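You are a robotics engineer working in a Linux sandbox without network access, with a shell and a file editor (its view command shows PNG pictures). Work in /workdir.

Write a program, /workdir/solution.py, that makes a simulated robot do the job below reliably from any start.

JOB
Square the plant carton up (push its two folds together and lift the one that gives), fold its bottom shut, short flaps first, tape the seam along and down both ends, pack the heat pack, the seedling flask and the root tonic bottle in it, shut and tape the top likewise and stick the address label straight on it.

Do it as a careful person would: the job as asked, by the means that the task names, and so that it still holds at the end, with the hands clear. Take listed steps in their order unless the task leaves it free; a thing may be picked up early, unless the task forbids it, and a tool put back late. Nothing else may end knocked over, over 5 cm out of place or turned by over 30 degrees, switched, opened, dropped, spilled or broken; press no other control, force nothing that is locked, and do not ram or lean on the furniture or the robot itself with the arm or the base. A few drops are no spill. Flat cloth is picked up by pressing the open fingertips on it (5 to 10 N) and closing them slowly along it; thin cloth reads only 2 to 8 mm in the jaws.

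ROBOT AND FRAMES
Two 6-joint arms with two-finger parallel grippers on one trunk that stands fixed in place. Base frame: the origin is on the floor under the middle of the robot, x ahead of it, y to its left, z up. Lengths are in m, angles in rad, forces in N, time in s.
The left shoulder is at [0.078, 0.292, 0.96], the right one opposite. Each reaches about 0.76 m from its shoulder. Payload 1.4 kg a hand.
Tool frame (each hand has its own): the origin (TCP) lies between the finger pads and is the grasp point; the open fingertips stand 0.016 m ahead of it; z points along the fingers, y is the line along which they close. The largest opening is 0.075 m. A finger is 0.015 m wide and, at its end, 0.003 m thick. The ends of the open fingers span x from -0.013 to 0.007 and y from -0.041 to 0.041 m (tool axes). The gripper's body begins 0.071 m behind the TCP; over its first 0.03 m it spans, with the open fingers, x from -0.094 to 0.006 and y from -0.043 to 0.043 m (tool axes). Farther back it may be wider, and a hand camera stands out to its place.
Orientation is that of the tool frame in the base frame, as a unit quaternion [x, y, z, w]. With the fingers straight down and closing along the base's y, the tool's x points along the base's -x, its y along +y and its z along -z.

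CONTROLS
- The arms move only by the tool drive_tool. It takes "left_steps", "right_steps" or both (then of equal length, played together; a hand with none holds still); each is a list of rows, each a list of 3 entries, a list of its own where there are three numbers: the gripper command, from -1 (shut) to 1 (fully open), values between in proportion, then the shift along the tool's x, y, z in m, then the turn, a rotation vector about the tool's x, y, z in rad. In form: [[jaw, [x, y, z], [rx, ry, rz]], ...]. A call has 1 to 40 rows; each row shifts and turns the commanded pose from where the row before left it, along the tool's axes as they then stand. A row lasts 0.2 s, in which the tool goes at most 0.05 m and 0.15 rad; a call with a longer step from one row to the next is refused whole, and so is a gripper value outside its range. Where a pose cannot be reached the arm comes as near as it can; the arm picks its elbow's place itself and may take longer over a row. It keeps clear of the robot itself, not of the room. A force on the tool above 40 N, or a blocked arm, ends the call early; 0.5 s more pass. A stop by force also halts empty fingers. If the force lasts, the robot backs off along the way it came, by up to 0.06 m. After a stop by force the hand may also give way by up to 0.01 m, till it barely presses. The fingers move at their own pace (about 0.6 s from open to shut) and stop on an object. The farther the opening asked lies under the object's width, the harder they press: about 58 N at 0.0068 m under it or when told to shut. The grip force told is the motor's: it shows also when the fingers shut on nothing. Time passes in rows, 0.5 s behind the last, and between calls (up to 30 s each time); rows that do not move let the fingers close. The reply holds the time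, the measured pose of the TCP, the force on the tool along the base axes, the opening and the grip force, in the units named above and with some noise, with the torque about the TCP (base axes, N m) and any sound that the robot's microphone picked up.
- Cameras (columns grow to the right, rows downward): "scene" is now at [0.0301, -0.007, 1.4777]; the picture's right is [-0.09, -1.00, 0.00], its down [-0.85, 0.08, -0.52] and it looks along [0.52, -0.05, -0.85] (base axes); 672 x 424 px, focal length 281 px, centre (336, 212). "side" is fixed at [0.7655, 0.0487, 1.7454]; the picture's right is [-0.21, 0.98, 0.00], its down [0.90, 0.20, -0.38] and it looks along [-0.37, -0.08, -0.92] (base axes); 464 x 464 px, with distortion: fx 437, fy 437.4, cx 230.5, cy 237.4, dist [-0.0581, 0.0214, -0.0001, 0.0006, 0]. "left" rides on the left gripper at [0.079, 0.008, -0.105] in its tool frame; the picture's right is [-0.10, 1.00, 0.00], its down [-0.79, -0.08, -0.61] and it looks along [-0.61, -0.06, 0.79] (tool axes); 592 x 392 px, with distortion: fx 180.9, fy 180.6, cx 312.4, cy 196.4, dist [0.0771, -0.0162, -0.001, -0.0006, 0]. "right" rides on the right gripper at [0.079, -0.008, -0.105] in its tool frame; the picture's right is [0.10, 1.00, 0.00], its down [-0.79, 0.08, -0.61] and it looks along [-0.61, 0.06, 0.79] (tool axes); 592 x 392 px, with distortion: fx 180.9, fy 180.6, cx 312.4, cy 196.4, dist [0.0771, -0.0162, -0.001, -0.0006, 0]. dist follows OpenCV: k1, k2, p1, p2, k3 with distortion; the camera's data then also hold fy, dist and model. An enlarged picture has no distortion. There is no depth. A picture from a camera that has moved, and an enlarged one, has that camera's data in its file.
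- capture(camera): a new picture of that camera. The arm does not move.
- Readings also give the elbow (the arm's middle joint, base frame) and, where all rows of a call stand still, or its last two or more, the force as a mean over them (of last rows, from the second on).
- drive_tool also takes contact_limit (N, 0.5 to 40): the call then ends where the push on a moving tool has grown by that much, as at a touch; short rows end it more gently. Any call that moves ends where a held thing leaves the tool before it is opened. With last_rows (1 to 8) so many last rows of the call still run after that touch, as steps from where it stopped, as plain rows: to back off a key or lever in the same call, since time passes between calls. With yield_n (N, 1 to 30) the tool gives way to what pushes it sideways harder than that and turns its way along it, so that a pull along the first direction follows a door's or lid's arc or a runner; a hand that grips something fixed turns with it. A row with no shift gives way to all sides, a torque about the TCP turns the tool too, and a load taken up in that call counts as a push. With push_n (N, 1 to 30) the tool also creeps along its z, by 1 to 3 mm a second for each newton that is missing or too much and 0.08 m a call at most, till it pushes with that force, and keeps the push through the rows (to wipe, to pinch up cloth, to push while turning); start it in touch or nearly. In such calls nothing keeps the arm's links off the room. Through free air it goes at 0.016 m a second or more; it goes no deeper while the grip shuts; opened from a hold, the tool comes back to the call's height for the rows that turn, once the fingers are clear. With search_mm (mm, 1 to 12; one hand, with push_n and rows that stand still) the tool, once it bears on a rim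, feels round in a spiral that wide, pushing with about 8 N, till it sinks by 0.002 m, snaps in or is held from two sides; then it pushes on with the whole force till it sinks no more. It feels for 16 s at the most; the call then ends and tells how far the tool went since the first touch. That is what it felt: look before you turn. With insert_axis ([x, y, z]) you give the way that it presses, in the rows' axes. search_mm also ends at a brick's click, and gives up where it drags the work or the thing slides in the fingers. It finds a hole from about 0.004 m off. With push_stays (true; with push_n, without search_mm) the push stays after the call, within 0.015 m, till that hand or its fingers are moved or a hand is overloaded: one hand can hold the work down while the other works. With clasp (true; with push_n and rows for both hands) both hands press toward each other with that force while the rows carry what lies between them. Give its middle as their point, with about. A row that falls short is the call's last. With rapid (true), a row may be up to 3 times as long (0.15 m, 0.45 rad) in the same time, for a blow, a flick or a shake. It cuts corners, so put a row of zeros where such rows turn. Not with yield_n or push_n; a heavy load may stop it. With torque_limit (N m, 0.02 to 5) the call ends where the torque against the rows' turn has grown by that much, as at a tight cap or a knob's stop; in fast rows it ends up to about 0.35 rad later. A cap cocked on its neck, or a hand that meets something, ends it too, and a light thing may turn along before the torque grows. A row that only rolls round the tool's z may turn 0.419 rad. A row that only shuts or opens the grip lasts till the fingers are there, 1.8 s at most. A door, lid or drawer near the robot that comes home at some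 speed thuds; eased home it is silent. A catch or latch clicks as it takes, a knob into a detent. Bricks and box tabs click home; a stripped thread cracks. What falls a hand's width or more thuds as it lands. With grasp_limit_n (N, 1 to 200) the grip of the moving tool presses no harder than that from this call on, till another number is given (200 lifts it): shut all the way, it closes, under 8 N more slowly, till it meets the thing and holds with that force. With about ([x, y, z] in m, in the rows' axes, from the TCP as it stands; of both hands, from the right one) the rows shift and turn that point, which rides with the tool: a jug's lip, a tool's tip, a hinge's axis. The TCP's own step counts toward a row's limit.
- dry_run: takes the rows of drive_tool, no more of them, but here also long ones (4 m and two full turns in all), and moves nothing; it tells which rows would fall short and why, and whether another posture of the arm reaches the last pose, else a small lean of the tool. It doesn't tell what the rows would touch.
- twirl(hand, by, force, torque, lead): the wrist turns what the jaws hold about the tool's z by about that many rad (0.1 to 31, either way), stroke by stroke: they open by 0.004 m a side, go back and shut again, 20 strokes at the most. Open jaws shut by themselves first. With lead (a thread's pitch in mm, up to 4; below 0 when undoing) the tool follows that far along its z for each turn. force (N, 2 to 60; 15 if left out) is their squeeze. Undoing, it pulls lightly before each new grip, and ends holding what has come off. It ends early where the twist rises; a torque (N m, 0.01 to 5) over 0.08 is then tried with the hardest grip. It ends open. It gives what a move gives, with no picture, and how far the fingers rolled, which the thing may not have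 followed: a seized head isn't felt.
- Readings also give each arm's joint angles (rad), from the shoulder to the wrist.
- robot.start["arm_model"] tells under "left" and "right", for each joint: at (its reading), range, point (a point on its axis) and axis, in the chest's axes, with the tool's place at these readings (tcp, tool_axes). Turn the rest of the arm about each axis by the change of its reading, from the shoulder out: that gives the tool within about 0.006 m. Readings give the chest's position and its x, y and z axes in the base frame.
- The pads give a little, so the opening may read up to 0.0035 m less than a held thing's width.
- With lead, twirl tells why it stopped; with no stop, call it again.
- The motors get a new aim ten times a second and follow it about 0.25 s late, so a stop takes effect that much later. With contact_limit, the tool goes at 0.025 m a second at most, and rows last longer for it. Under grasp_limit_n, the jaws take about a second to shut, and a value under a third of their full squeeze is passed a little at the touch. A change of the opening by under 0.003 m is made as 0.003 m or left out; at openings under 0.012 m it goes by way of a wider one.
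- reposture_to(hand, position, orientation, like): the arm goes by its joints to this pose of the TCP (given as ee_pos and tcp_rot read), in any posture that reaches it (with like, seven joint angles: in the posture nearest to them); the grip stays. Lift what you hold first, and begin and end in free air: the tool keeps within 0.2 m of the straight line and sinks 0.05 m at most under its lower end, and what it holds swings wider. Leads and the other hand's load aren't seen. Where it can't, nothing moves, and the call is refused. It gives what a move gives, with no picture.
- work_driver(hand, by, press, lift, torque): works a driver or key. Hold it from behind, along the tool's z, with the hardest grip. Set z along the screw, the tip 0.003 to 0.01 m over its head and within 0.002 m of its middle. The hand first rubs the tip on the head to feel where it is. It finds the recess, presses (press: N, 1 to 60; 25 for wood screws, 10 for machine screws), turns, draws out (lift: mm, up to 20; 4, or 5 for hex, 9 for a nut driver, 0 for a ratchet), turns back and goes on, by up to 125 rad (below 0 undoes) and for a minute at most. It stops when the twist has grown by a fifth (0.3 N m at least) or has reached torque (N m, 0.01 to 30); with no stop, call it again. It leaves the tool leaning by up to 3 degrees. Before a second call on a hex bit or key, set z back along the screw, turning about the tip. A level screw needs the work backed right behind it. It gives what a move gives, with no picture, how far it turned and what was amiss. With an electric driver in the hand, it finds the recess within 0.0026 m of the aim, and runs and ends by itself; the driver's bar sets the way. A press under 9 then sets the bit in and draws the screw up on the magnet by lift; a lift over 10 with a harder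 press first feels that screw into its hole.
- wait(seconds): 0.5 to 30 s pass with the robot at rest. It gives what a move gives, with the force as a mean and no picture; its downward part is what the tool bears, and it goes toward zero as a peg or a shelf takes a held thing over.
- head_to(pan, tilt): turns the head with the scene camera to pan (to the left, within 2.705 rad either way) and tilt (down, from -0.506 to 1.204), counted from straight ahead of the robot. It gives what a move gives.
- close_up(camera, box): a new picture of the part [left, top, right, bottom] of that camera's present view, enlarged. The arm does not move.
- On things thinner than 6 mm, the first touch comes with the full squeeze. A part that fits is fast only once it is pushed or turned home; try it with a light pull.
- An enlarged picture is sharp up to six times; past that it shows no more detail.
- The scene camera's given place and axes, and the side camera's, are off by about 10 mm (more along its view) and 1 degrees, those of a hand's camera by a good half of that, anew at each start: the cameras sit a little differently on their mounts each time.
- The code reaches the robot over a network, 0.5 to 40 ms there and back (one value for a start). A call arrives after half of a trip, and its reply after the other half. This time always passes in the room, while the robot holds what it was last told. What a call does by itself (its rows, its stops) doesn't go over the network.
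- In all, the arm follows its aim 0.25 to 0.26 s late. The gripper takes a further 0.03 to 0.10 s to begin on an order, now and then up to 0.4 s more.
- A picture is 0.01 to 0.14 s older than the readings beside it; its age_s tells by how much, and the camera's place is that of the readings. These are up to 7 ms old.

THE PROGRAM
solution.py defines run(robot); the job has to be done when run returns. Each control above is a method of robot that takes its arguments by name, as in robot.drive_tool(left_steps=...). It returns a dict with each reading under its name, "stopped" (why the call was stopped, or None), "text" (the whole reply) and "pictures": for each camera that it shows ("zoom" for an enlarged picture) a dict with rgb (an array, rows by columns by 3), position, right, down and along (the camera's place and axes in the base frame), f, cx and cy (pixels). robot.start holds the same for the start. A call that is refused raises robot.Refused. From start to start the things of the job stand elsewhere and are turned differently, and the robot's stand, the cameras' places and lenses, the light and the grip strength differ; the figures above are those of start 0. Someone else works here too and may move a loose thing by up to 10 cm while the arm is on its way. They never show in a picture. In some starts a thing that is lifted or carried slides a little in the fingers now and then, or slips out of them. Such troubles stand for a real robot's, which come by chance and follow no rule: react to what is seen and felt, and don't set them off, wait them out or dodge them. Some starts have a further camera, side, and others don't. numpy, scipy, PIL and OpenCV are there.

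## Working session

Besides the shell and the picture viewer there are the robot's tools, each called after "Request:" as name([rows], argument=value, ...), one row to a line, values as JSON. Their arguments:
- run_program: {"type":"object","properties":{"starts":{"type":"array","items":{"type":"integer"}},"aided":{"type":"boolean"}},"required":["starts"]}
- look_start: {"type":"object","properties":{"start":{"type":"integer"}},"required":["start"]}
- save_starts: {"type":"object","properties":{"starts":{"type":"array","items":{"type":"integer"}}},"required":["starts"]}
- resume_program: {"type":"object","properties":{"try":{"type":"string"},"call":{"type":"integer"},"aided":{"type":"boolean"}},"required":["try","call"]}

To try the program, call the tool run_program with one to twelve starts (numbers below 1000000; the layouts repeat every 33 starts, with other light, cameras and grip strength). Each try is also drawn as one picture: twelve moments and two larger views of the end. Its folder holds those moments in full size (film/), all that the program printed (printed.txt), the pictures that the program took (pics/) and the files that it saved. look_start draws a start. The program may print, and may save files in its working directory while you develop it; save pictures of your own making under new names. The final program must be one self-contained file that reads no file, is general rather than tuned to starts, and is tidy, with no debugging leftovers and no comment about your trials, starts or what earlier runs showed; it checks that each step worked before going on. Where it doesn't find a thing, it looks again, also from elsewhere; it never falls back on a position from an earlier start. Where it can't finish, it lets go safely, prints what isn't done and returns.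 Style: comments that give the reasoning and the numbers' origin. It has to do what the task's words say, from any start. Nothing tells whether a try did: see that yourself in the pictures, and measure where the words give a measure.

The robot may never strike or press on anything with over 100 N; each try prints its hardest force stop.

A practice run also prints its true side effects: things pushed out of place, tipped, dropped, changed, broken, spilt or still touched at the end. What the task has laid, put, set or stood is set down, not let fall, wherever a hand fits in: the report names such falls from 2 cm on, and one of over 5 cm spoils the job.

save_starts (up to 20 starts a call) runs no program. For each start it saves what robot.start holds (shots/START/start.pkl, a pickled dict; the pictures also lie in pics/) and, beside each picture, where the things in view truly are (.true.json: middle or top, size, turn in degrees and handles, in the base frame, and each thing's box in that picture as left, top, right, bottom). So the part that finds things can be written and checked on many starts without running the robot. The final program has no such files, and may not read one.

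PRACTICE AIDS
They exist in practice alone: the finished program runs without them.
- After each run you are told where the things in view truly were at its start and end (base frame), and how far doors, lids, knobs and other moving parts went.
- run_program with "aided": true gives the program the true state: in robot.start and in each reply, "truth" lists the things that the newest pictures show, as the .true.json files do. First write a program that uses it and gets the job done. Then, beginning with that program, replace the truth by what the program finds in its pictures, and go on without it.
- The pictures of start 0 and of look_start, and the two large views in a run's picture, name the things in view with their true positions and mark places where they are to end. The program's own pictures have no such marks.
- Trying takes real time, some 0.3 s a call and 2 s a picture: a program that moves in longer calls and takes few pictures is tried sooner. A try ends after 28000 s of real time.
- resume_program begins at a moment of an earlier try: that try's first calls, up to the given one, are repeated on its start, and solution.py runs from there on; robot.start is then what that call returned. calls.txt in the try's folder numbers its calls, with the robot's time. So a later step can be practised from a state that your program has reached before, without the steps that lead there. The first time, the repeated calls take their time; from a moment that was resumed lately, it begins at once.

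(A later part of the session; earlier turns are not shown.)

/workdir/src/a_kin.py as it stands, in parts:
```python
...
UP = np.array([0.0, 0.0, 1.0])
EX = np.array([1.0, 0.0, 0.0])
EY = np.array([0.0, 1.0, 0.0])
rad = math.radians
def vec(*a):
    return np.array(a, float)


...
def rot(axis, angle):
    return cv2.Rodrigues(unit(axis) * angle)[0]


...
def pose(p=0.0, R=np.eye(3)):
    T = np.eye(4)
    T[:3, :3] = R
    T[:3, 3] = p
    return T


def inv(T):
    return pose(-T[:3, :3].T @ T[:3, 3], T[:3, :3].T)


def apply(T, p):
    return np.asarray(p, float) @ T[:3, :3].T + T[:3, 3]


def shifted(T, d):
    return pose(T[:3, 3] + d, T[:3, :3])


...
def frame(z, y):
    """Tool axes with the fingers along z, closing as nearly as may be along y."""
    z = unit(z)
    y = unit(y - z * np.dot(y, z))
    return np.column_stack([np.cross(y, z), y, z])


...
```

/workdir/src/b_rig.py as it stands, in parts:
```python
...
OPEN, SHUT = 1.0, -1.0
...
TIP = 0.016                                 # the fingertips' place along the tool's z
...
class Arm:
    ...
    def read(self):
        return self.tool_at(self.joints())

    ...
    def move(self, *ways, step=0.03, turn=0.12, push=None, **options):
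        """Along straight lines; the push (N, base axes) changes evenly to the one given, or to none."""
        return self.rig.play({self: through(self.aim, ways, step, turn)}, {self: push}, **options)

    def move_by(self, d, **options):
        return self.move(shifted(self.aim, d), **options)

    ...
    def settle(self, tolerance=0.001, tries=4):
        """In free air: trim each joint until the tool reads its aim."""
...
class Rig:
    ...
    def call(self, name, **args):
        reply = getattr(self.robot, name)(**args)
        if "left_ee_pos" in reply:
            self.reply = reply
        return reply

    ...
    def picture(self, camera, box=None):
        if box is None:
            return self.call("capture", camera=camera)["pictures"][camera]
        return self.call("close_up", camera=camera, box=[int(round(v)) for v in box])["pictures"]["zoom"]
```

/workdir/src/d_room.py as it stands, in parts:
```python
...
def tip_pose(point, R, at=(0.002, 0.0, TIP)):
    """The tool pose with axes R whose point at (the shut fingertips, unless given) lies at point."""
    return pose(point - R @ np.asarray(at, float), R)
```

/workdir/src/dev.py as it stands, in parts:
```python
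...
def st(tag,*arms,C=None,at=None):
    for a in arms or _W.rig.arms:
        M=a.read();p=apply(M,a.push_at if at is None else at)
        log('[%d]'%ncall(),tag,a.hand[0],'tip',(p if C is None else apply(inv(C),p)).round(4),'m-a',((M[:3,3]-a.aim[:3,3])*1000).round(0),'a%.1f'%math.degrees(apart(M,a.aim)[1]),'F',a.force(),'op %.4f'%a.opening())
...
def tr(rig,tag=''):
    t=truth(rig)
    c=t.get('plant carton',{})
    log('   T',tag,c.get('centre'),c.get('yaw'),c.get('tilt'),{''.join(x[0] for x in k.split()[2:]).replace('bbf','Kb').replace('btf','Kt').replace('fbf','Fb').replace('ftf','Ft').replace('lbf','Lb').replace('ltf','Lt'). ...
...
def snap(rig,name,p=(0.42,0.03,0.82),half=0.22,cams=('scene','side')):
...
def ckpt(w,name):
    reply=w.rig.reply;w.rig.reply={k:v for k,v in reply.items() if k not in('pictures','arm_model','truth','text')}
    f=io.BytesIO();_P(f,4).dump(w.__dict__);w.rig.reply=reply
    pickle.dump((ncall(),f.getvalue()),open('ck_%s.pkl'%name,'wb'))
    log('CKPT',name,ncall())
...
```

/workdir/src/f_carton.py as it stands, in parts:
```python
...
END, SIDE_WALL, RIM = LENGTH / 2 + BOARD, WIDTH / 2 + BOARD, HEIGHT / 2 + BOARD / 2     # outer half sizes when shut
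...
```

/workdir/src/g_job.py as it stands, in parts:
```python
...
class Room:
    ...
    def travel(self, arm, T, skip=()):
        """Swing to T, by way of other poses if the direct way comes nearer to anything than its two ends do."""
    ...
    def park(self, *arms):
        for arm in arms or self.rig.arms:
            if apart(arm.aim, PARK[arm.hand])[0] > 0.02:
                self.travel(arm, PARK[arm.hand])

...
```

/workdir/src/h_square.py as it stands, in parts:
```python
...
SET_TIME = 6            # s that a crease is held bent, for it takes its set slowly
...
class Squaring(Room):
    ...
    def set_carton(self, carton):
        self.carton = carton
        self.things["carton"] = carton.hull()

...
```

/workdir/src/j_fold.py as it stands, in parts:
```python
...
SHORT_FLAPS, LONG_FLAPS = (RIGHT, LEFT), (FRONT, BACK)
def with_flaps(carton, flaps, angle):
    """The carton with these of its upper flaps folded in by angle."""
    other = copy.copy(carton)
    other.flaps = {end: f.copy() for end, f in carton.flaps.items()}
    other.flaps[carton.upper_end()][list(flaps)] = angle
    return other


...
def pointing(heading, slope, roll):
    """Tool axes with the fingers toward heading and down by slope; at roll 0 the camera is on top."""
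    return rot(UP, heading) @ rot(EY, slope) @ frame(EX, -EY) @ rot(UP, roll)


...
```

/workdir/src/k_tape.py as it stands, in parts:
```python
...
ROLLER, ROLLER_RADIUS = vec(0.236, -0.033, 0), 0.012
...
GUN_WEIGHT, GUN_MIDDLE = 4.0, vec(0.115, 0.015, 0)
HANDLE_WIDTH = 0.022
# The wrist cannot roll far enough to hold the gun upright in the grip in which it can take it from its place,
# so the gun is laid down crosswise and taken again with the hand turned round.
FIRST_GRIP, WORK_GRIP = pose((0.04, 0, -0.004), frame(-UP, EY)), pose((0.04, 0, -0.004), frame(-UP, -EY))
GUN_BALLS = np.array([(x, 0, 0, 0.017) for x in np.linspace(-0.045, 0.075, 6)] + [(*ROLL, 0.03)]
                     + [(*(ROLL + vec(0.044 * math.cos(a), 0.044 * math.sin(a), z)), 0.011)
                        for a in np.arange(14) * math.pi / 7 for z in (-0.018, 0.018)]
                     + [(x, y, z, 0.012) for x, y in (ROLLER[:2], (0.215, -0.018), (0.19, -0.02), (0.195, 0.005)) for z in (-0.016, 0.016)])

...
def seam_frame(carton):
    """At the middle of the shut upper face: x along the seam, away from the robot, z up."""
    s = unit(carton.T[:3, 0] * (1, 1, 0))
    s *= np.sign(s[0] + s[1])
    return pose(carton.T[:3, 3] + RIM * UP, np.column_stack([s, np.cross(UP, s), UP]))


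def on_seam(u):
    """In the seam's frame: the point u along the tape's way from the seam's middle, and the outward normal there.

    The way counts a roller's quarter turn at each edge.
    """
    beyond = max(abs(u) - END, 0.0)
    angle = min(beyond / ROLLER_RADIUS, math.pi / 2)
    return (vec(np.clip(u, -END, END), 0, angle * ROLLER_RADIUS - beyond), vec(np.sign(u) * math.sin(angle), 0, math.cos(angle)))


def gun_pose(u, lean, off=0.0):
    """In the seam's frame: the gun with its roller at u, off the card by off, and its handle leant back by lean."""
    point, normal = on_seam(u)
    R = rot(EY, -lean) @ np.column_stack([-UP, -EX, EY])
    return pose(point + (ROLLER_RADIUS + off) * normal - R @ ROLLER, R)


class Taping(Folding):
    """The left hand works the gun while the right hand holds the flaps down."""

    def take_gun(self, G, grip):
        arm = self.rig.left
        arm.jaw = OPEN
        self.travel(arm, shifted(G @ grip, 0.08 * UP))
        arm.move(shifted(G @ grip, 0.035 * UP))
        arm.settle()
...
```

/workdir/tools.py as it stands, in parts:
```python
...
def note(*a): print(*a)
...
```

```bash
cd /workdir; python3 - <<'EOF'
s=open('src/k_tape.py').read()
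a=s.index('def on_seam(u):');b=s.index('class Taping')
s=s[:a]+'''def gun_pose(x, z, lean, y=0.0):
    """In the seam's frame: the tool that has the roller's middle at (x, y, z) and the handle leant back by lean."""
    R = rot(EY, -lean) @ np.column_stack([-UP, -EX, EY])
    return pose(vec(x, y, z) - R @ ROLLER, R) @ WORK_GRIP


def hold_pose(x, heading, slope, z=0.0):
    """In the seam's frame: the open right hand with a fingertip on each long flap."""
    return tip_pose(vec(x, 0, z), pointing(rad(heading), rad(slope), math.pi), FINGER_EDGE)


'''+s[b:]
s=s.replace("HANDLE_WIDTH = 0.022\n","""HANDLE_WIDTH = 0.022
FINGER_EDGE = vec(0.005, 0, TIP)        # where sloping fingers touch a level face
# The tape takes from about 4.5 N on and drags with 1 N. Card slides at a quarter of its load, between hand and
# top alike, so the hand that holds the carton presses with as much as it can without counting as blocked.
WALL_PUSH, TOP_PUSH, DRAG, HOLD_PUSH = 5.7, 8.0, 1.1, 15.0
TAB = 0.066                             # how far the roller goes down each end
FIRST_LEAN, LAST_LEAN, CUT_LEAN = rad(8), rad(-52), rad(-25)
""")
s+='''
    def roller(self):
        """Where the roller's middle is in the seam's frame."""
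        arm = self.rig.left
        return apply(inv(self.seam) @ arm.read(), arm.push_at)

    def steer(self, x, z, lean, along, up, step=0.005):
        """Take the roller to (x, z) with this push, and keep it over the seam. Returns where it got to."""
        self.rig.left.move(self.seam @ gun_pose(x, z, lean, self.across), step=step, turn=0.07,
                           push=self.seam[:3, :3] @ vec(along, 0, up))
        self.sounds += self.rig.reply.get("heard") or ""
        at = self.roller()
        self.across = np.clip(self.across - 0.6 * at[1], -0.015, 0.015)
        note("steer", vec(x, z, lean, along, up), at, self.rig.reply.get("heard"))
        return at

    def shut_long_flaps(self):
        """Catch both sprung flaps from above, then swing the arm aside to make room for the gun."""
        arm, S = self.rig.right, self.seam
        arm.jaw, arm.push_at = OPEN, FINGER_EDGE
        self.travel(arm, S @ hold_pose(0.04, 10, 45, 0.09))
        arm.move(S @ hold_pose(0.04, 10, 45, 0.06))
        arm.settle()
        arm.move(S @ hold_pose(0.04, 10, 45, 0.042), step=0.006)
        for z, force in ((0.03, 7), (0.015, 11), (0.0, 14)):
            arm.move(S @ hold_pose(0.04, 10, 45, z), step=0.005, push=-force * UP)
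        self.rig.call("wait", seconds=SET_TIME)
        self.set_carton(with_flaps(self.carton, LONG_FLAPS, math.pi / 2))
        arm.move(S @ hold_pose(0.04, 60, 28), turn=0.06, push=-11 * UP)
        arm.move(arm.aim, push=-HOLD_PUSH * UP)

    def lift_hold(self):
        arm = self.rig.right
        arm.move(arm.aim, push=-4 * UP)
        arm.move_by(0.05 * UP, step=0.01)

    def tape_first_end(self):
        """Up the near wall and round its edge. The soft arm would spring past the edge, so the push is eased there."""
        r, lean = ROLLER_RADIUS, FIRST_LEAN
        self.across, self.sounds = 0.0, ""
        self.travel(self.rig.left, self.seam @ gun_pose(-END - r - 0.025, -TAB, lean))
        self.rig.left.settle()
        self.steer(-END - r, -TAB, lean, 0, 0)
        wall = self.steer(-END - r, -TAB, lean, 2, 0)[0]
        self.steer(wall, -TAB, lean, 4, 0)
        self.steer(wall, -TAB, lean, WALL_PUSH, DRAG / 2)
        for z in (-0.045, -0.025, -0.008):
            at = self.steer(wall, z, lean, WALL_PUSH, DRAG)
        wall = self.steer(wall, z, lean, 2, DRAG)[0]
        while self.steer(wall, z := z + 0.004, lean, 2, DRAG)[0] < wall + 0.008 and z < 0.03:
            pass
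        edge = wall + r
        self.steer(edge + 0.006, r, lean, DRAG, -1)
        self.steer(edge + 0.006, r, lean, DRAG / 2, -4)
        self.steer(edge + 0.006, r, lean, DRAG / 2, -TOP_PUSH)
        self.steer(edge + 0.04, r, lean, DRAG, -TOP_PUSH)
        return edge

    def tape_top(self, edge):
        r = ROLLER_RADIUS
        self.lift_hold()
        self.park(self.rig.right)
        for s in np.arange(1, 6) / 5:
            self.steer(edge + 0.04 + s * (2 * END - 0.07), r, FIRST_LEAN + s * (LAST_LEAN - FIRST_LEAN), DRAG, -TOP_PUSH, 0.008)
        arm, T = self.rig.right, self.seam @ hold_pose(-0.04, 20, 45)
        self.travel(arm, shifted(T, 0.03 * UP))
        arm.settle(0.002)
        arm.move(T, step=0.008, push=-3 * UP)
        arm.move(T, push=-9 * UP)
        arm.move(T, push=-HOLD_PUSH * UP)

    def tape_last_end(self, edge):
        r, lean, x = ROLLER_RADIUS, LAST_LEAN, edge - 0.008
        self.steer(x, r, lean, DRAG, -TOP_PUSH)
        top = self.steer(x, r, lean, DRAG, -2)[2]
        while self.steer(x := x + 0.004, top, lean, DRAG, -2)[2] > top - 0.009 and x < edge + 0.04:
            pass
        self.steer(edge + r, -0.006, lean, -1, -DRAG)
        wall = self.steer(edge + r, -0.006, lean, -3, -DRAG / 2)[0]
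        self.steer(wall, -0.006, lean, -WALL_PUSH, -DRAG / 2)
        for z in (-0.025, -0.045, -TAB):
            self.steer(wall, z, lean, -WALL_PUSH, -DRAG)
        if DEBUG: DEBUG("down")
        while "snap" not in self.sounds and lean < CUT_LEAN:
            lean += rad(4)
            self.steer(wall, -TAB, lean, -WALL_PUSH, -DRAG)
        if DEBUG: DEBUG("cut")
        self.steer(wall, -TAB, lean, 0, 0)
        self.steer(wall + 0.02, -TAB, lean, 0, 0)
        self.steer(wall + 0.02, 0.06, lean, 0, 0, 0.02)
'''
open('src/k_tape.py','w').write(s)
EOF
cat > exp/e43.py <<'EOF'
def main(w):
    global DEBUG
    rig=w.rig;L,R=rig.arms;M='MOCK' in globals()
    S=w.seam=seam_frame(w.carton)
    def T(tag):
        rig.picture('scene');tr(rig,tag);st(tag,R,C=S)
    def D(tag): T(tag);snap(rig,tag,p=apply(S,(0.11,0,-0.03)),half=0.12,cams=('side','right'))
    DEBUG=D
    w.shut_long_flaps();T('shut');ckpt(w,'shut')
    e=w.tape_first_end();T('first');w.edge=e
    w.tape_top(e);T('top');ckpt(w,'top')
    w.tape_last_end(e+2*END);T('last');ckpt(w,'cut')
    w.lift_hold();w.park(R);w.travel(L,shifted(L.aim,vec(-0.1,0.2,0.03)))
    rig.call('wait',seconds=5);T('end');snap(rig,'end',p=apply(S,(0,0,-0.03)),half=0.14);ckpt(w,'taped')
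EOF
./mockrun exp/e43.py 65 gun | tail -1; ./mk exp/e43.py 65 gun
```

```text
WARN steer:93 left margin -0.116; steer:93 left told margin -0.040 rows 599
resume try runs/065_start17 call 266
```

Request:
resume_program(try="runs/065_start17", call=266, aided=true)

```text
start 17: the program ran to its end; ended at 613 s after 84 calls; force stops 0; side effects: mo gun is still touched; picture: runs/072_start17/film.png
truly, at the start (base frame, m): plant carton middle [0.467, 0.049, 0.742], turned -86.0 degrees; heat pack middle [0.593, 0.217, 0.751], turned 60.0 degrees; plant carton inside top [0.418, 0.046, 0.818], turned -86.0 degrees; seedling flask middle [0.442, 0.234, 0.779], turned 173.0 degrees; root tonic bottle middle [0.711, 0.214, 0.781], turned 143.0 degrees; address label middle [0.585, -0.263, 0.815], turned -128.0 degrees; plant carton back bottom flap middle [0.383, -0.106, 0.751], turned to 0.0 degrees (shut 90.0, open 0.0); plant carton front bottom flap middle [0.374, 0.044, 0.742], turned to 0.0 degrees (shut 90.0, open 0.0); plant carton left bottom flap middle [0.375, 0.079, 0.748], turned to 0.0 degrees (shut 90.0, open 0.0); plant carton back wall middle [0.477, -0.1, 0.751], turned to 178.0 degrees (shut 90.0, open 0.0); plant carton left wall middle [0.465, 0.085, 0.748], turned to 2.0 degrees (shut 90.0, open 0.0); plant carton back top flap middle [0.57, -0.094, 0.751], turned to 0.0 degrees (shut 90.0, open 0.0); plant carton front top flap middle [0.561, 0.055, 0.742], turned to 0.0 degrees (shut 90.0, open 0.0); plant carton left top flap middle [0.555, 0.09, 0.748], turned to 0.0 degrees (shut 90.0, open 0.0); green tape gun middle [0.517, 0.37, 0.769], turned 1.0 degrees
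truly, at the end (base frame, m): plant carton middle [0.406, 0.066, 0.871], turned -150.0 degrees; heat pack middle [0.593, 0.226, 0.751], turned 62.0 degrees; plant carton inside top [0.444, -0.001, 0.921], turned -150.0 degrees; seedling flask middle [0.442, 0.234, 0.779], turned 173.0 degrees; root tonic bottle middle [0.711, 0.214, 0.781], turned 143.0 degrees; address label middle [0.585, -0.263, 0.815], turned -128.0 degrees; green tape gun middle [0.482, 0.278, 1.167], turned -149.0 degrees; plant carton left bottom flap middle [0.507, 0.036, 0.921], turned to 93.9 degrees (shut 90.0, open 0.0); pot deck middle [0.518, -0.595, 0.754], turned -2.0 degrees; plant carton front bottom flap middle [0.425, 0.033, 0.927], turned to 90.5 degrees (shut 90.0, open 0.0); parts block middle [0.408, -0.82, 0.748], turned -90.0 degrees; plant carton left wall middle [0.54, 0.054, 0.871], turned to 88.7 degrees (shut 90.0, open 0.0); level float middle [0.408, -0.863, 0.789], turned -90.0 degrees; plant carton back bottom flap middle [0.461, -0.036, 0.927], turned to 90.4 degrees (shut 90.0, open 0.0)
truly, parts that move: plant carton back bottom flap turns from 90 (shut) to 0 (open) degrees: 0 at the start, 0 to 90.4 on the way, 90.4 at the end; plant carton front bottom flap turns from 90 (shut) to 0 (open) degrees: 0 at the start, 0 to 90.5 on the way, 90.5 at the end; plant carton left bottom flap turns from 90 (shut) to 0 (open) degrees: 0 at the start, 0 to 93.9 on the way, 93.9 at the end; plant carton back wall turns from 90 (shut) to 0 (open) degrees: 178 at the start, 91.2 to 178 on the way, 91.3 at the end; plant carton left wall turns from 90 (shut) to 0 (open) degrees: 2 at the start, 2 to 88.8 on the way, 88.7 at the end; plant carton back top flap turns from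 90 (shut) to 0 (open) degrees: 0 at the start, 0 to 1.3 on the way, 1 at the end; plant carton front top flap turns from 90 (shut) to 0 (open) degrees: 0 at the start, 0 to 1 on the way, 1 at the end; plant carton left top flap turns from 90 (shut) to 0 (open) degrees: 0 at the start, 0 to 0 on the way, 0 at the end
```

```bash
cd /workdir; R=$(./last); cut -c1-170 $R/log.txt | sed 's/  */ /g';  ./mont 1 1000 $R/s_*.png
```

```text
 T shut [0.406, 0.066, 0.871] -150.0 90 {'Kb': 90.4, 'Kt': 1.1, 'bw': 91.3, 'Fb': 90.5, 'Lb': 93.9, 'Lt': 0.0, 'lw': 88.7, 'Rb': 91.8, 'rw': 88.7}
[280] shut r tip [ 0.0414 0.0022 -0.0033] m-a [ 0. 3. -3.] a0.6 F [-0.5 -0.1 14.1] op 0.0751
CKPT shut 280
[287] steer [-0.1255 -0.066 0.1396 0. 0. ] [-0.1252 -0.0009 -0.0659] None
[288] steer [-0.1255 -0.066 0.1396 2. 0. ] [-0.1204 0.0003 -0.0653] None
[289] steer [-0.1204 -0.066 0.1396 4. 0. ] [-0.1181 0. -0.0661] None
[290] steer [-0.1204 -0.066 0.1396 5.7 0.55 ] [-0.1167 -0.0001 -0.0661] None
[291] steer [-0.1204 -0.045 0.1396 5.7 1.1 ] [-0.1165 -0.0025 -0.0422] rip
[292] steer [-0.1204 -0.025 0.1396 5.7 1.1 ] [-0.1163 -0.0015 -0.0234] rip
[293] steer [-0.1204 -0.008 0.1396 5.7 1.1 ] [-0.1158 -0.0002 -0.0081] rip
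[294] steer [-0.1204 -0.008 0.1396 2. 1.1 ] [-0.1178 -0.0004 -0.0072] None
[295] steer [-0.1178 -0.004 0.1396 2. 1.1 ] [-0.1172 -0.0007 -0.0028] None
[296] steer [-0.1178 0. 0.1396 2. 1.1 ] [-0.1086 -0.003 0.0091] None
[297] steer [-0.0998 0.012 0.1396 1.1 -1. ] [-0.0886 0.0054 0.0118] None
[298] steer [-0.0998 0.012 0.1396 0.55 -4. ] [-0.0918 0.003 0.0105] rip
[299] steer [-0.0998 0.012 0.1396 0.55 -8. ] [-0.0907 0.0019 0.0085] None
[300] steer [-0.0658 0.012 0.1396 1.1 -8. ] [-0.0576 -0.0014 0.0082] rip
 T first [0.406, 0.066, 0.871] -150.0 90 {'Kb': 90.4, 'Kt': 1.2, 'bw': 91.3, 'Fb': 90.5, 'Ft': 1.0, 'Lb': 93.9, 'Lt': 0.0, 'lw': 88.7, 'Rb': 92.1, 'rw': 88.7}
[301] first r tip [ 0.0415 0.0013 -0.0033] m-a [ 1. 2. -3.] a0.8 F [-2. 0.1 14.2] op 0.0751
[305] steer [-0.0344 0.012 -0.0698 1.1 -8. ] [-0.0258 -0.0007 0.0072] rip, rip
[306] steer [-0.003 0.012 -0.2793 1.1 -8. ] [ 0.0043 -0.0008 0.0065] rip
[307] steer [ 0.0284 0.012 -0.4887 1.1 -8. ] [0.0333 0. 0.0059] rip, rip
[308] steer [ 0.0598 0.012 -0.6981 1.1 -8. ] [0.0641 0.0009 0.0053] rip, rip
[309] steer [ 0.0912 0.012 -0.9076 1.1 -8. ] [0.0941 0.0009 0.0049] rip
 T top [0.406, 0.066, 0.871] -150.0 90 {'Kb': 90.4, 'Kt': 1.1, 'bw': 91.3, 'Fb': 90.5, 'Ft': 1.0, 'Lb': 93.9, 'lw': 88.7, 'Rb': 92.0, 'Rt': -0.0, 'rw': 88.7}
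[316] top r tip [-0.0464 -0.0004 -0.0027] m-a [-5. -3. -2.] a1.6 F [-2.6 -3. 16.2] op 0.0748
CKPT top 316
[317] steer [ 0.1132 0.012 -0.9076 1.1 -8. ] [ 0.1305 0.0026 -0.0098] rip
[318] steer [ 0.1132 0.012 -0.9076 1.1 -2. ] [ 0.1276 -0.0016 -0.0113] None
[319] steer [ 0.1172 -0.0113 -0.9076 1.1 -2. ] [ 0.1337 -0.002 -0.0252] None
[320] steer [ 0.1332 -0.006 -0.9076 -1. -1.1 ] [ 0.1289 0.0015 -0.0137] None
[321] steer [ 0.1332 -0.006 -0.9076 -3. -0.55 ] [ 0.1248 -0.0006 -0.0117] None
[322] steer [ 0.1248 -0.006 -0.9076 -5.7 -0.55 ] [ 0.1221 -0.0007 -0.0221] rip
[323] steer [ 0.1248 -0.025 -0.9076 -5.7 -1.1 ] [ 0.1221 -0.0002 -0.0332] None
[324] steer [ 0.1248 -0.045 -0.9076 -5.7 -1.1 ] [ 0.1223 0.0002 -0.0489] rip
[325] steer [ 0.1248 -0.066 -0.9076 -5.7 -1.1 ] [ 0.1217 0.0002 -0.0704] None
 T down [0.406, 0.066, 0.871] -150.0 90 {'Kb': 90.4, 'Kt': 1.0, 'bw': 91.3, 'Fb': 90.5, 'Ft': 1.0, 'Lb': 93.9, 'lw': 88.7, 'Rb': 92.0, 'Rt': -0.0, 'rw': 88.7}
[326] down r tip [-0.0461 -0.0011 -0.0023] m-a [-5. -4. -2.] a1.5 F [-2. -0.9 18.3] op 0.0751
[329] steer [ 0.1248 -0.066 -0.8378 -5.7 -1.1 ] [ 0.1217 0.0004 -0.0849] None
[330] steer [ 0.1248 -0.066 -0.7679 -5.7 -1.1 ] [ 0.1222 0.0009 -0.0819] None
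[331] steer [ 0.1248 -0.066 -0.6981 -5.7 -1.1 ] [ 0.1228 0.0011 -0.0743] None
[332] steer [ 0.1248 -0.066 -0.6283 -5.7 -1.1 ] [ 0.1269 0.0001 -0.0699] None
[333] steer [ 0.1248 -0.066 -0.5585 -5.7 -1.1 ] [ 0.1311 -0.002 -0.0652] None
[334] steer [ 0.1248 -0.066 -0.4887 -5.7 -1.1 ] [ 0.1328 -0.0033 -0.0601] None
[335] steer [ 0.1248 -0.066 -0.4189 -5.7 -1.1 ] [ 0.1364 -0.0039 -0.0561] None
 T cut [0.406, 0.066, 0.871] -150.0 90 {'Kb': 90.4, 'Kt': 1.0, 'bw': 91.3, 'Fb': 90.5, 'Lb': 93.9, 'lw': 88.7, 'Rb': 92.0, 'Rt': -0.0, 'rw': 88.7}
[336] cut r tip [-0.0461 -0.0011 -0.0023] m-a [-5. -4. -2.] a1.5 F [-2.8 -0.8 17.6] op 0.0751
[339] steer [ 0.1248 -0.066 -0.4189 0. 0. ] [ 0.1448 -0.0023 -0.0587] None
[340] steer [ 0.1448 -0.066 -0.4189 0. 0. ] [ 0.1525 0.0053 -0.0688] None
[341] steer [ 0.1448 0.06 -0.4189 0. 0. ] [0.1508 0.0019 0.0494] snap
 T last [0.406, 0.066, 0.871] -150.0 90 {'Kb': 90.4, 'Kt': 1.0, 'bw': 91.3, 'Fb': 90.5, 'Lb': 93.9, 'lw': 88.7, 'Rb': 92.0, 'Rt': -0.0, 'rw': 88.7}
[342] last r tip [-0.0461 -0.0011 -0.0024] m-a [-5. -4. -2.] a1.4 F [-3.3 -1.5 17.4] op 0.0751
CKPT cut 342
 T end [0.406, 0.066, 0.871] -150.0 90 {'Kb': 90.4, 'Fb': 90.5, 'Lb': 93.9, 'lw': 88.7}
[348] end r tip [-0.4391 -0.3772 0.065 ] m-a [ 1. -1. 3.] a0.6 F [-0.3 1. -1.8] op 0.0751
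CKPT taped 350
```

View /tmp/a.png

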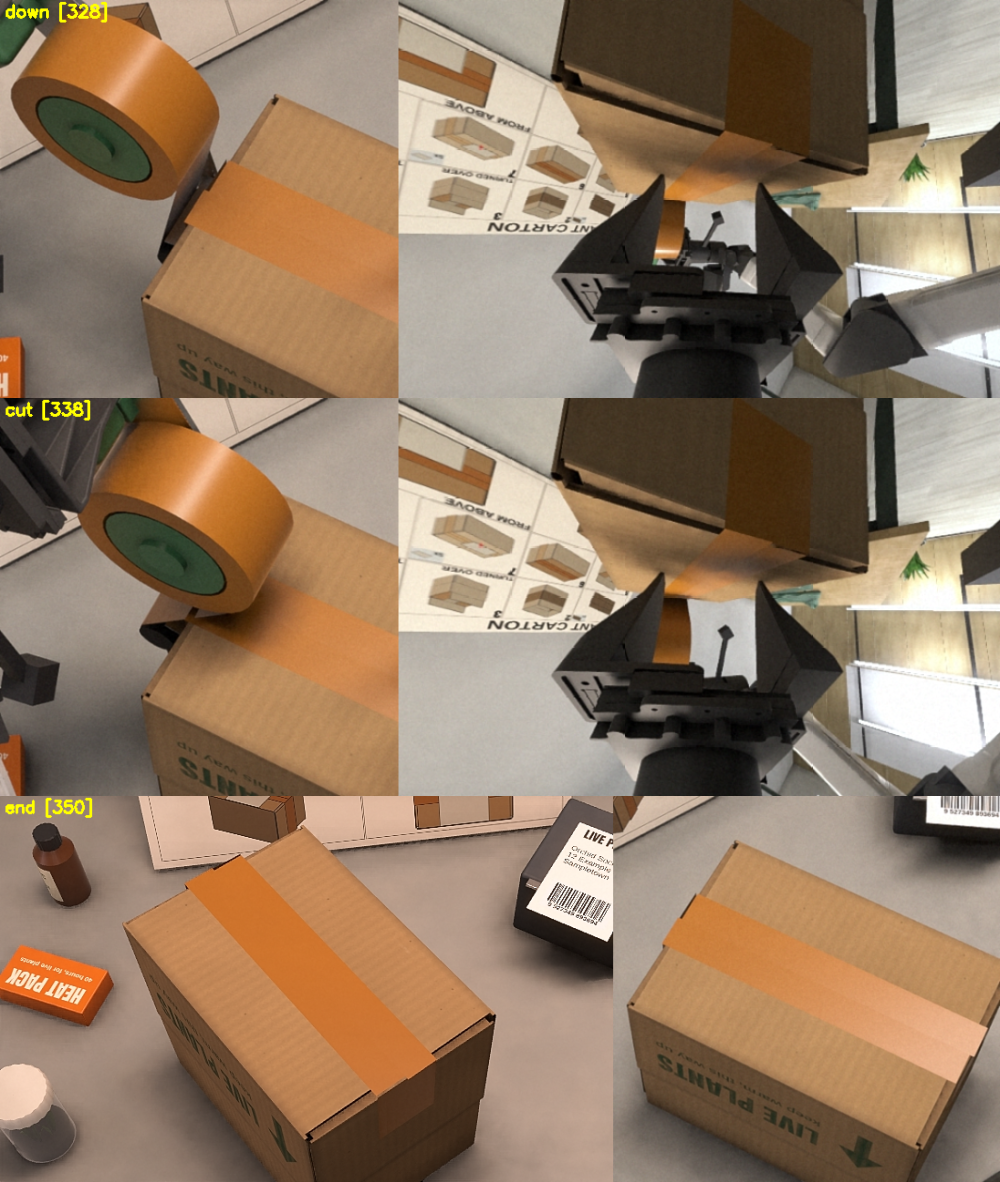

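```bash
cd /workdir; python3 - <<'EOF'
s=open('src/k_tape.py').read()
a=s.index('    def tape_last_end')
s=s[:a]+'''    def tape_last_end(self, edge):
        r, lean, x = ROLLER_RADIUS, LAST_LEAN, edge - 0.01
        self.steer(x, r, lean, DRAG / 2, -TOP_PUSH)
        top = self.steer(x, r, lean, DRAG / 2, -2.5)[2]
        while self.steer(x := x + 0.004, top, lean, DRAG / 2, -2.5)[2] > top - 0.009 and x < edge + 0.03:
            pass
        self.steer(edge + r, -0.002, lean, -1, -DRAG / 2)
        wall = self.steer(edge + r, -0.002, lean, -3, 0)[0]
        self.steer(wall, -0.002, lean, -WALL_PUSH, 0)
        for z in (-0.025, -0.045, -TAB):
            self.steer(wall, z, lean, -WALL_PUSH, -DRAG / 2)
        self.steer(wall, -0.088, lean, -2.5, -DRAG / 2)
        if DEBUG: DEBUG("down")
        while "snap" not in self.sounds and lean < rad(-10):
            lean += rad(4)
            self.steer(wall, -0.088, lean, -2.5, -DRAG / 2)
        if DEBUG: DEBUG("cut")
        self.steer(wall, -0.088, lean, 0, 0)
        self.steer(wall + 0.03, -TAB, lean, 0, 0)
        self.steer(wall + 0.03, 0.06, lean, 0, 0, 0.02)
'''
open('src/k_tape.py','w').write(s)
EOF
cat > exp/e44.py <<'EOF'
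def main(w):
    global DEBUG
    rig=w.rig;L,R=rig.arms;M='MOCK' in globals()
    S=w.seam
    def T(tag):
        rig.picture('scene');tr(rig,tag);st(tag,R,C=S)
    def D(tag): snap(rig,tag,p=apply(S,(0.13,0,-0.05)),half=0.07,cams=('side','left'))
    DEBUG=D
    w.tape_last_end(END);T('last');ckpt(w,'cut')
    w.lift_hold();w.park(R);w.travel(L,shifted(L.aim,vec(-0.1,0.2,0.03)))
    snap(rig,'end',p=apply(S,(0.11,0,-0.03)),half=0.06,cams=('side',));ckpt(w,'taped')
EOF
./mockrun exp/e44.py 72 top | tail -1; ./mk exp/e44.py 72 top
```

```text
WARN steer:93 left told margin -0.031; steer:93 left margin -0.027 rows 234
resume try runs/072_start17 call 316
```

Request:
resume_program(try="runs/072_start17", call=316, aided=true)

```text
start 17: the program ran to its end; ended at 615 s after 37 calls; force stops 0; side effects: mo gun is still touched; picture: runs/073_start17/film.png
truly, at the start (base frame, m): plant carton middle [0.467, 0.049, 0.742], turned -86.0 degrees; heat pack middle [0.593, 0.217, 0.751], turned 60.0 degrees; plant carton inside top [0.418, 0.046, 0.818], turned -86.0 degrees; seedling flask middle [0.442, 0.234, 0.779], turned 173.0 degrees; root tonic bottle middle [0.711, 0.214, 0.781], turned 143.0 degrees; address label middle [0.585, -0.263, 0.815], turned -128.0 degrees; plant carton back bottom flap middle [0.383, -0.106, 0.751], turned to 0.0 degrees (shut 90.0, open 0.0); plant carton front bottom flap middle [0.374, 0.044, 0.742], turned to 0.0 degrees (shut 90.0, open 0.0); plant carton left bottom flap middle [0.375, 0.079, 0.748], turned to 0.0 degrees (shut 90.0, open 0.0); plant carton back wall middle [0.477, -0.1, 0.751], turned to 178.0 degrees (shut 90.0, open 0.0); plant carton left wall middle [0.465, 0.085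, 0.748], turned to 2.0 degrees (shut 90.0, open 0.0); plant carton back top flap middle [0.57, -0.094, 0.751], turned to 0.0 degrees (shut 90.0, open 0.0); plant carton front top flap middle [0.561, 0.055, 0.742], turned to 0.0 degrees (shut 90.0, open 0.0); plant carton left top flap middle [0.555, 0.09, 0.748], turned to 0.0 degrees (shut 90.0, open 0.0); green tape gun middle [0.517, 0.37, 0.769], turned 1.0 degrees
truly, at the end (base frame, m): plant carton middle [0.406, 0.066, 0.871], turned -150.0 degrees; heat pack middle [0.593, 0.226, 0.751], turned 62.0 degrees; plant carton inside top [0.444, 0.0, 0.921], turned -150.0 degrees; seedling flask middle [0.442, 0.234, 0.779], turned 173.0 degrees; root tonic bottle middle [0.711, 0.214, 0.781], turned 143.0 degrees; address label middle [0.585, -0.263, 0.815], turned -128.0 degrees; green tape gun middle [0.448, 0.265, 1.166], turned -146.0 degrees; plant carton front bottom flap middle [0.425, 0.033, 0.927], turned to 90.5 degrees (shut 90.0, open 0.0); plant carton left bottom flap middle [0.507, 0.036, 0.921], turned to 93.9 degrees (shut 90.0, open 0.0); pot deck middle [0.518, -0.595, 0.754], turned -2.0 degrees; parts block middle [0.408, -0.82, 0.748], turned -90.0 degrees; plant carton left wall middle [0.54, 0.054, 0.871], turned to 88.7 degrees (shut 90.0, open 0.0); plant carton back bottom flap middle [0.461, -0.036, 0.927], turned to 90.4 degrees (shut 90.0, open 0.0); level float middle [0.408, -0.863, 0.789], turned -90.0 degrees; plant carton right bottom flap middle [0.379, -0.038, 0.922], turned to 92.0 degrees (shut 90.0, open 0.0)
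truly, parts that move: plant carton back bottom flap turns from 90 (shut) to 0 (open) degrees: 0 at the start, 0 to 90.4 on the way, 90.4 at the end; plant carton front bottom flap turns from 90 (shut) to 0 (open) degrees: 0 at the start, 0 to 90.5 on the way, 90.5 at the end; plant carton left bottom flap turns from 90 (shut) to 0 (open) degrees: 0 at the start, 0 to 93.9 on the way, 93.9 at the end; plant carton back wall turns from 90 (shut) to 0 (open) degrees: 178 at the start, 91.2 to 178 on the way, 91.3 at the end; plant carton left wall turns from 90 (shut) to 0 (open) degrees: 2 at the start, 2 to 88.8 on the way, 88.7 at the end; plant carton back top flap turns from 90 (shut) to 0 (open) degrees: 0 at the start, 0 to 1.3 on the way, 1 at the end; plant carton front top flap turns from 90 (shut) to 0 (open) degrees: 0 at the start, 0 to 1 on the way, 1 at the end; plant carton left top flap turns from 90 (shut) to 0 (open) degrees: 0 at the start, 0 to 0 on the way, 0 at the end
```

```bash
cd /workdir; R=$(./last); cut -c1-170 $R/log.txt | sed 's/  */ /g';  ./mont 1 1000 $R/s_*.png
```

```text
[317] steer [ 0.1035 0.012 -0.9076 0.55 -8. ] [0.1012 0.0011 0.0045] rip
[318] steer [ 0.1035 0.012 -0.9076 0.55 -2.5 ] [0.1018 0.0003 0.0068] None
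[319] steer [ 0.1075 0.0068 -0.9076 0.55 -2.5 ] [ 0.1114 -0.0019 0.0061] None
[320] steer [ 0.1115 0.0068 -0.9076 0.55 -2.5 ] [ 0.115 -0.0003 0.0058] None
[321] steer [ 0.1155 0.0068 -0.9076 0.55 -2.5 ] [ 0.1243 0.0011 -0.0011] None
[322] steer [ 0.1195 0.0068 -0.9076 0.55 -2.5 ] [ 0.1284 -0.0005 -0.0082] None
[323] steer [ 0.1255 -0.002 -0.9076 -1. -0.55 ] [ 0.1271 -0.0015 -0.0058] None
[324] steer [ 0.1255 -0.002 -0.9076 -3. 0. ] [ 0.1235 -0.001 -0.0034] None
[325] steer [ 0.1235 -0.002 -0.9076 -5.7 0. ] [ 0.1207 -0.0011 -0.0014] rip
[326] steer [ 0.1235 -0.025 -0.9076 -5.7 -0.55 ] [ 0.1221 -0.0003 -0.023 ] rip
[327] steer [ 0.1235 -0.045 -0.9076 -5.7 -0.55 ] [ 0.1218 -0.0001 -0.0429] None
[328] steer [ 0.1235 -0.066 -0.9076 -5.7 -0.55 ] [ 0.1216 0.0002 -0.065 ] rip
[329] steer [ 0.1235 -0.088 -0.9076 -2.5 -0.55 ] [ 0.1233 0.0032 -0.0929] None
[332] steer [ 0.1235 -0.088 -0.8378 -2.5 -0.55 ] [ 0.1232 0.0015 -0.1014] None
[333] steer [ 0.1235 -0.088 -0.7679 -2.5 -0.55 ] [ 0.1278 0.0008 -0.0951] None
[334] steer [ 0.1235 -0.088 -0.6981 -2.5 -0.55 ] [ 0.1353 0.0005 -0.0933] None
[335] steer [ 0.1235 -0.088 -0.6283 -2.5 -0.55 ] [ 0.1423 -0.0021 -0.0897] None
[336] steer [ 0.1235 -0.088 -0.5585 -2.5 -0.55 ] [ 0.1483 -0.0028 -0.0845] None
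[337] steer [ 0.1235 -0.088 -0.4887 -2.5 -0.55 ] [ 0.1533 -0.0043 -0.0784] None
[338] steer [ 0.1235 -0.088 -0.4189 -2.5 -0.55 ] [ 0.1559 -0.0046 -0.0701] None
[339] steer [ 0.1235 -0.088 -0.3491 -2.5 -0.55 ] [ 0.1589 -0.0046 -0.0645] None
[340] steer [ 0.1235 -0.088 -0.2793 -2.5 -0.55 ] [ 0.1617 -0.0033 -0.0572] None
[341] steer [ 0.1235 -0.088 -0.2094 -2.5 -0.55 ] [ 0.164 -0.0035 -0.0516] None
[342] steer [ 0.1235 -0.088 -0.1396 -2.5 -0.55 ] [ 0.1641 -0.0045 -0.0443] None
[345] steer [ 0.1235 -0.088 -0.1396 0. 0. ] [ 0.1687 -0.003 -0.0441] None
[346] steer [ 0.1535 -0.066 -0.1396 0. 0. ] [ 0.1731 0.0097 -0.0538] None
[347] steer [ 0.1535 0.06 -0.1396 0. 0. ] [0.1597 0.01 0.0507] snap
 T last [0.406, 0.066, 0.871] -150.0 90 {'Kb': 90.4, 'Kt': 1.0, 'bw': 91.3, 'Fb': 90.5, 'Ft': 1.0, 'Lb': 93.9, 'lw': 88.7, 'Rb': 92.0, 'Rt': -0.0, 'rw': 88.7}
[348] last r tip [-0.0463 -0.0011 -0.0022] m-a [-5. -4. -2.] a1.4 F [-3. -1.4 17.5] op 0.0751
CKPT cut 348
CKPT taped 353
```

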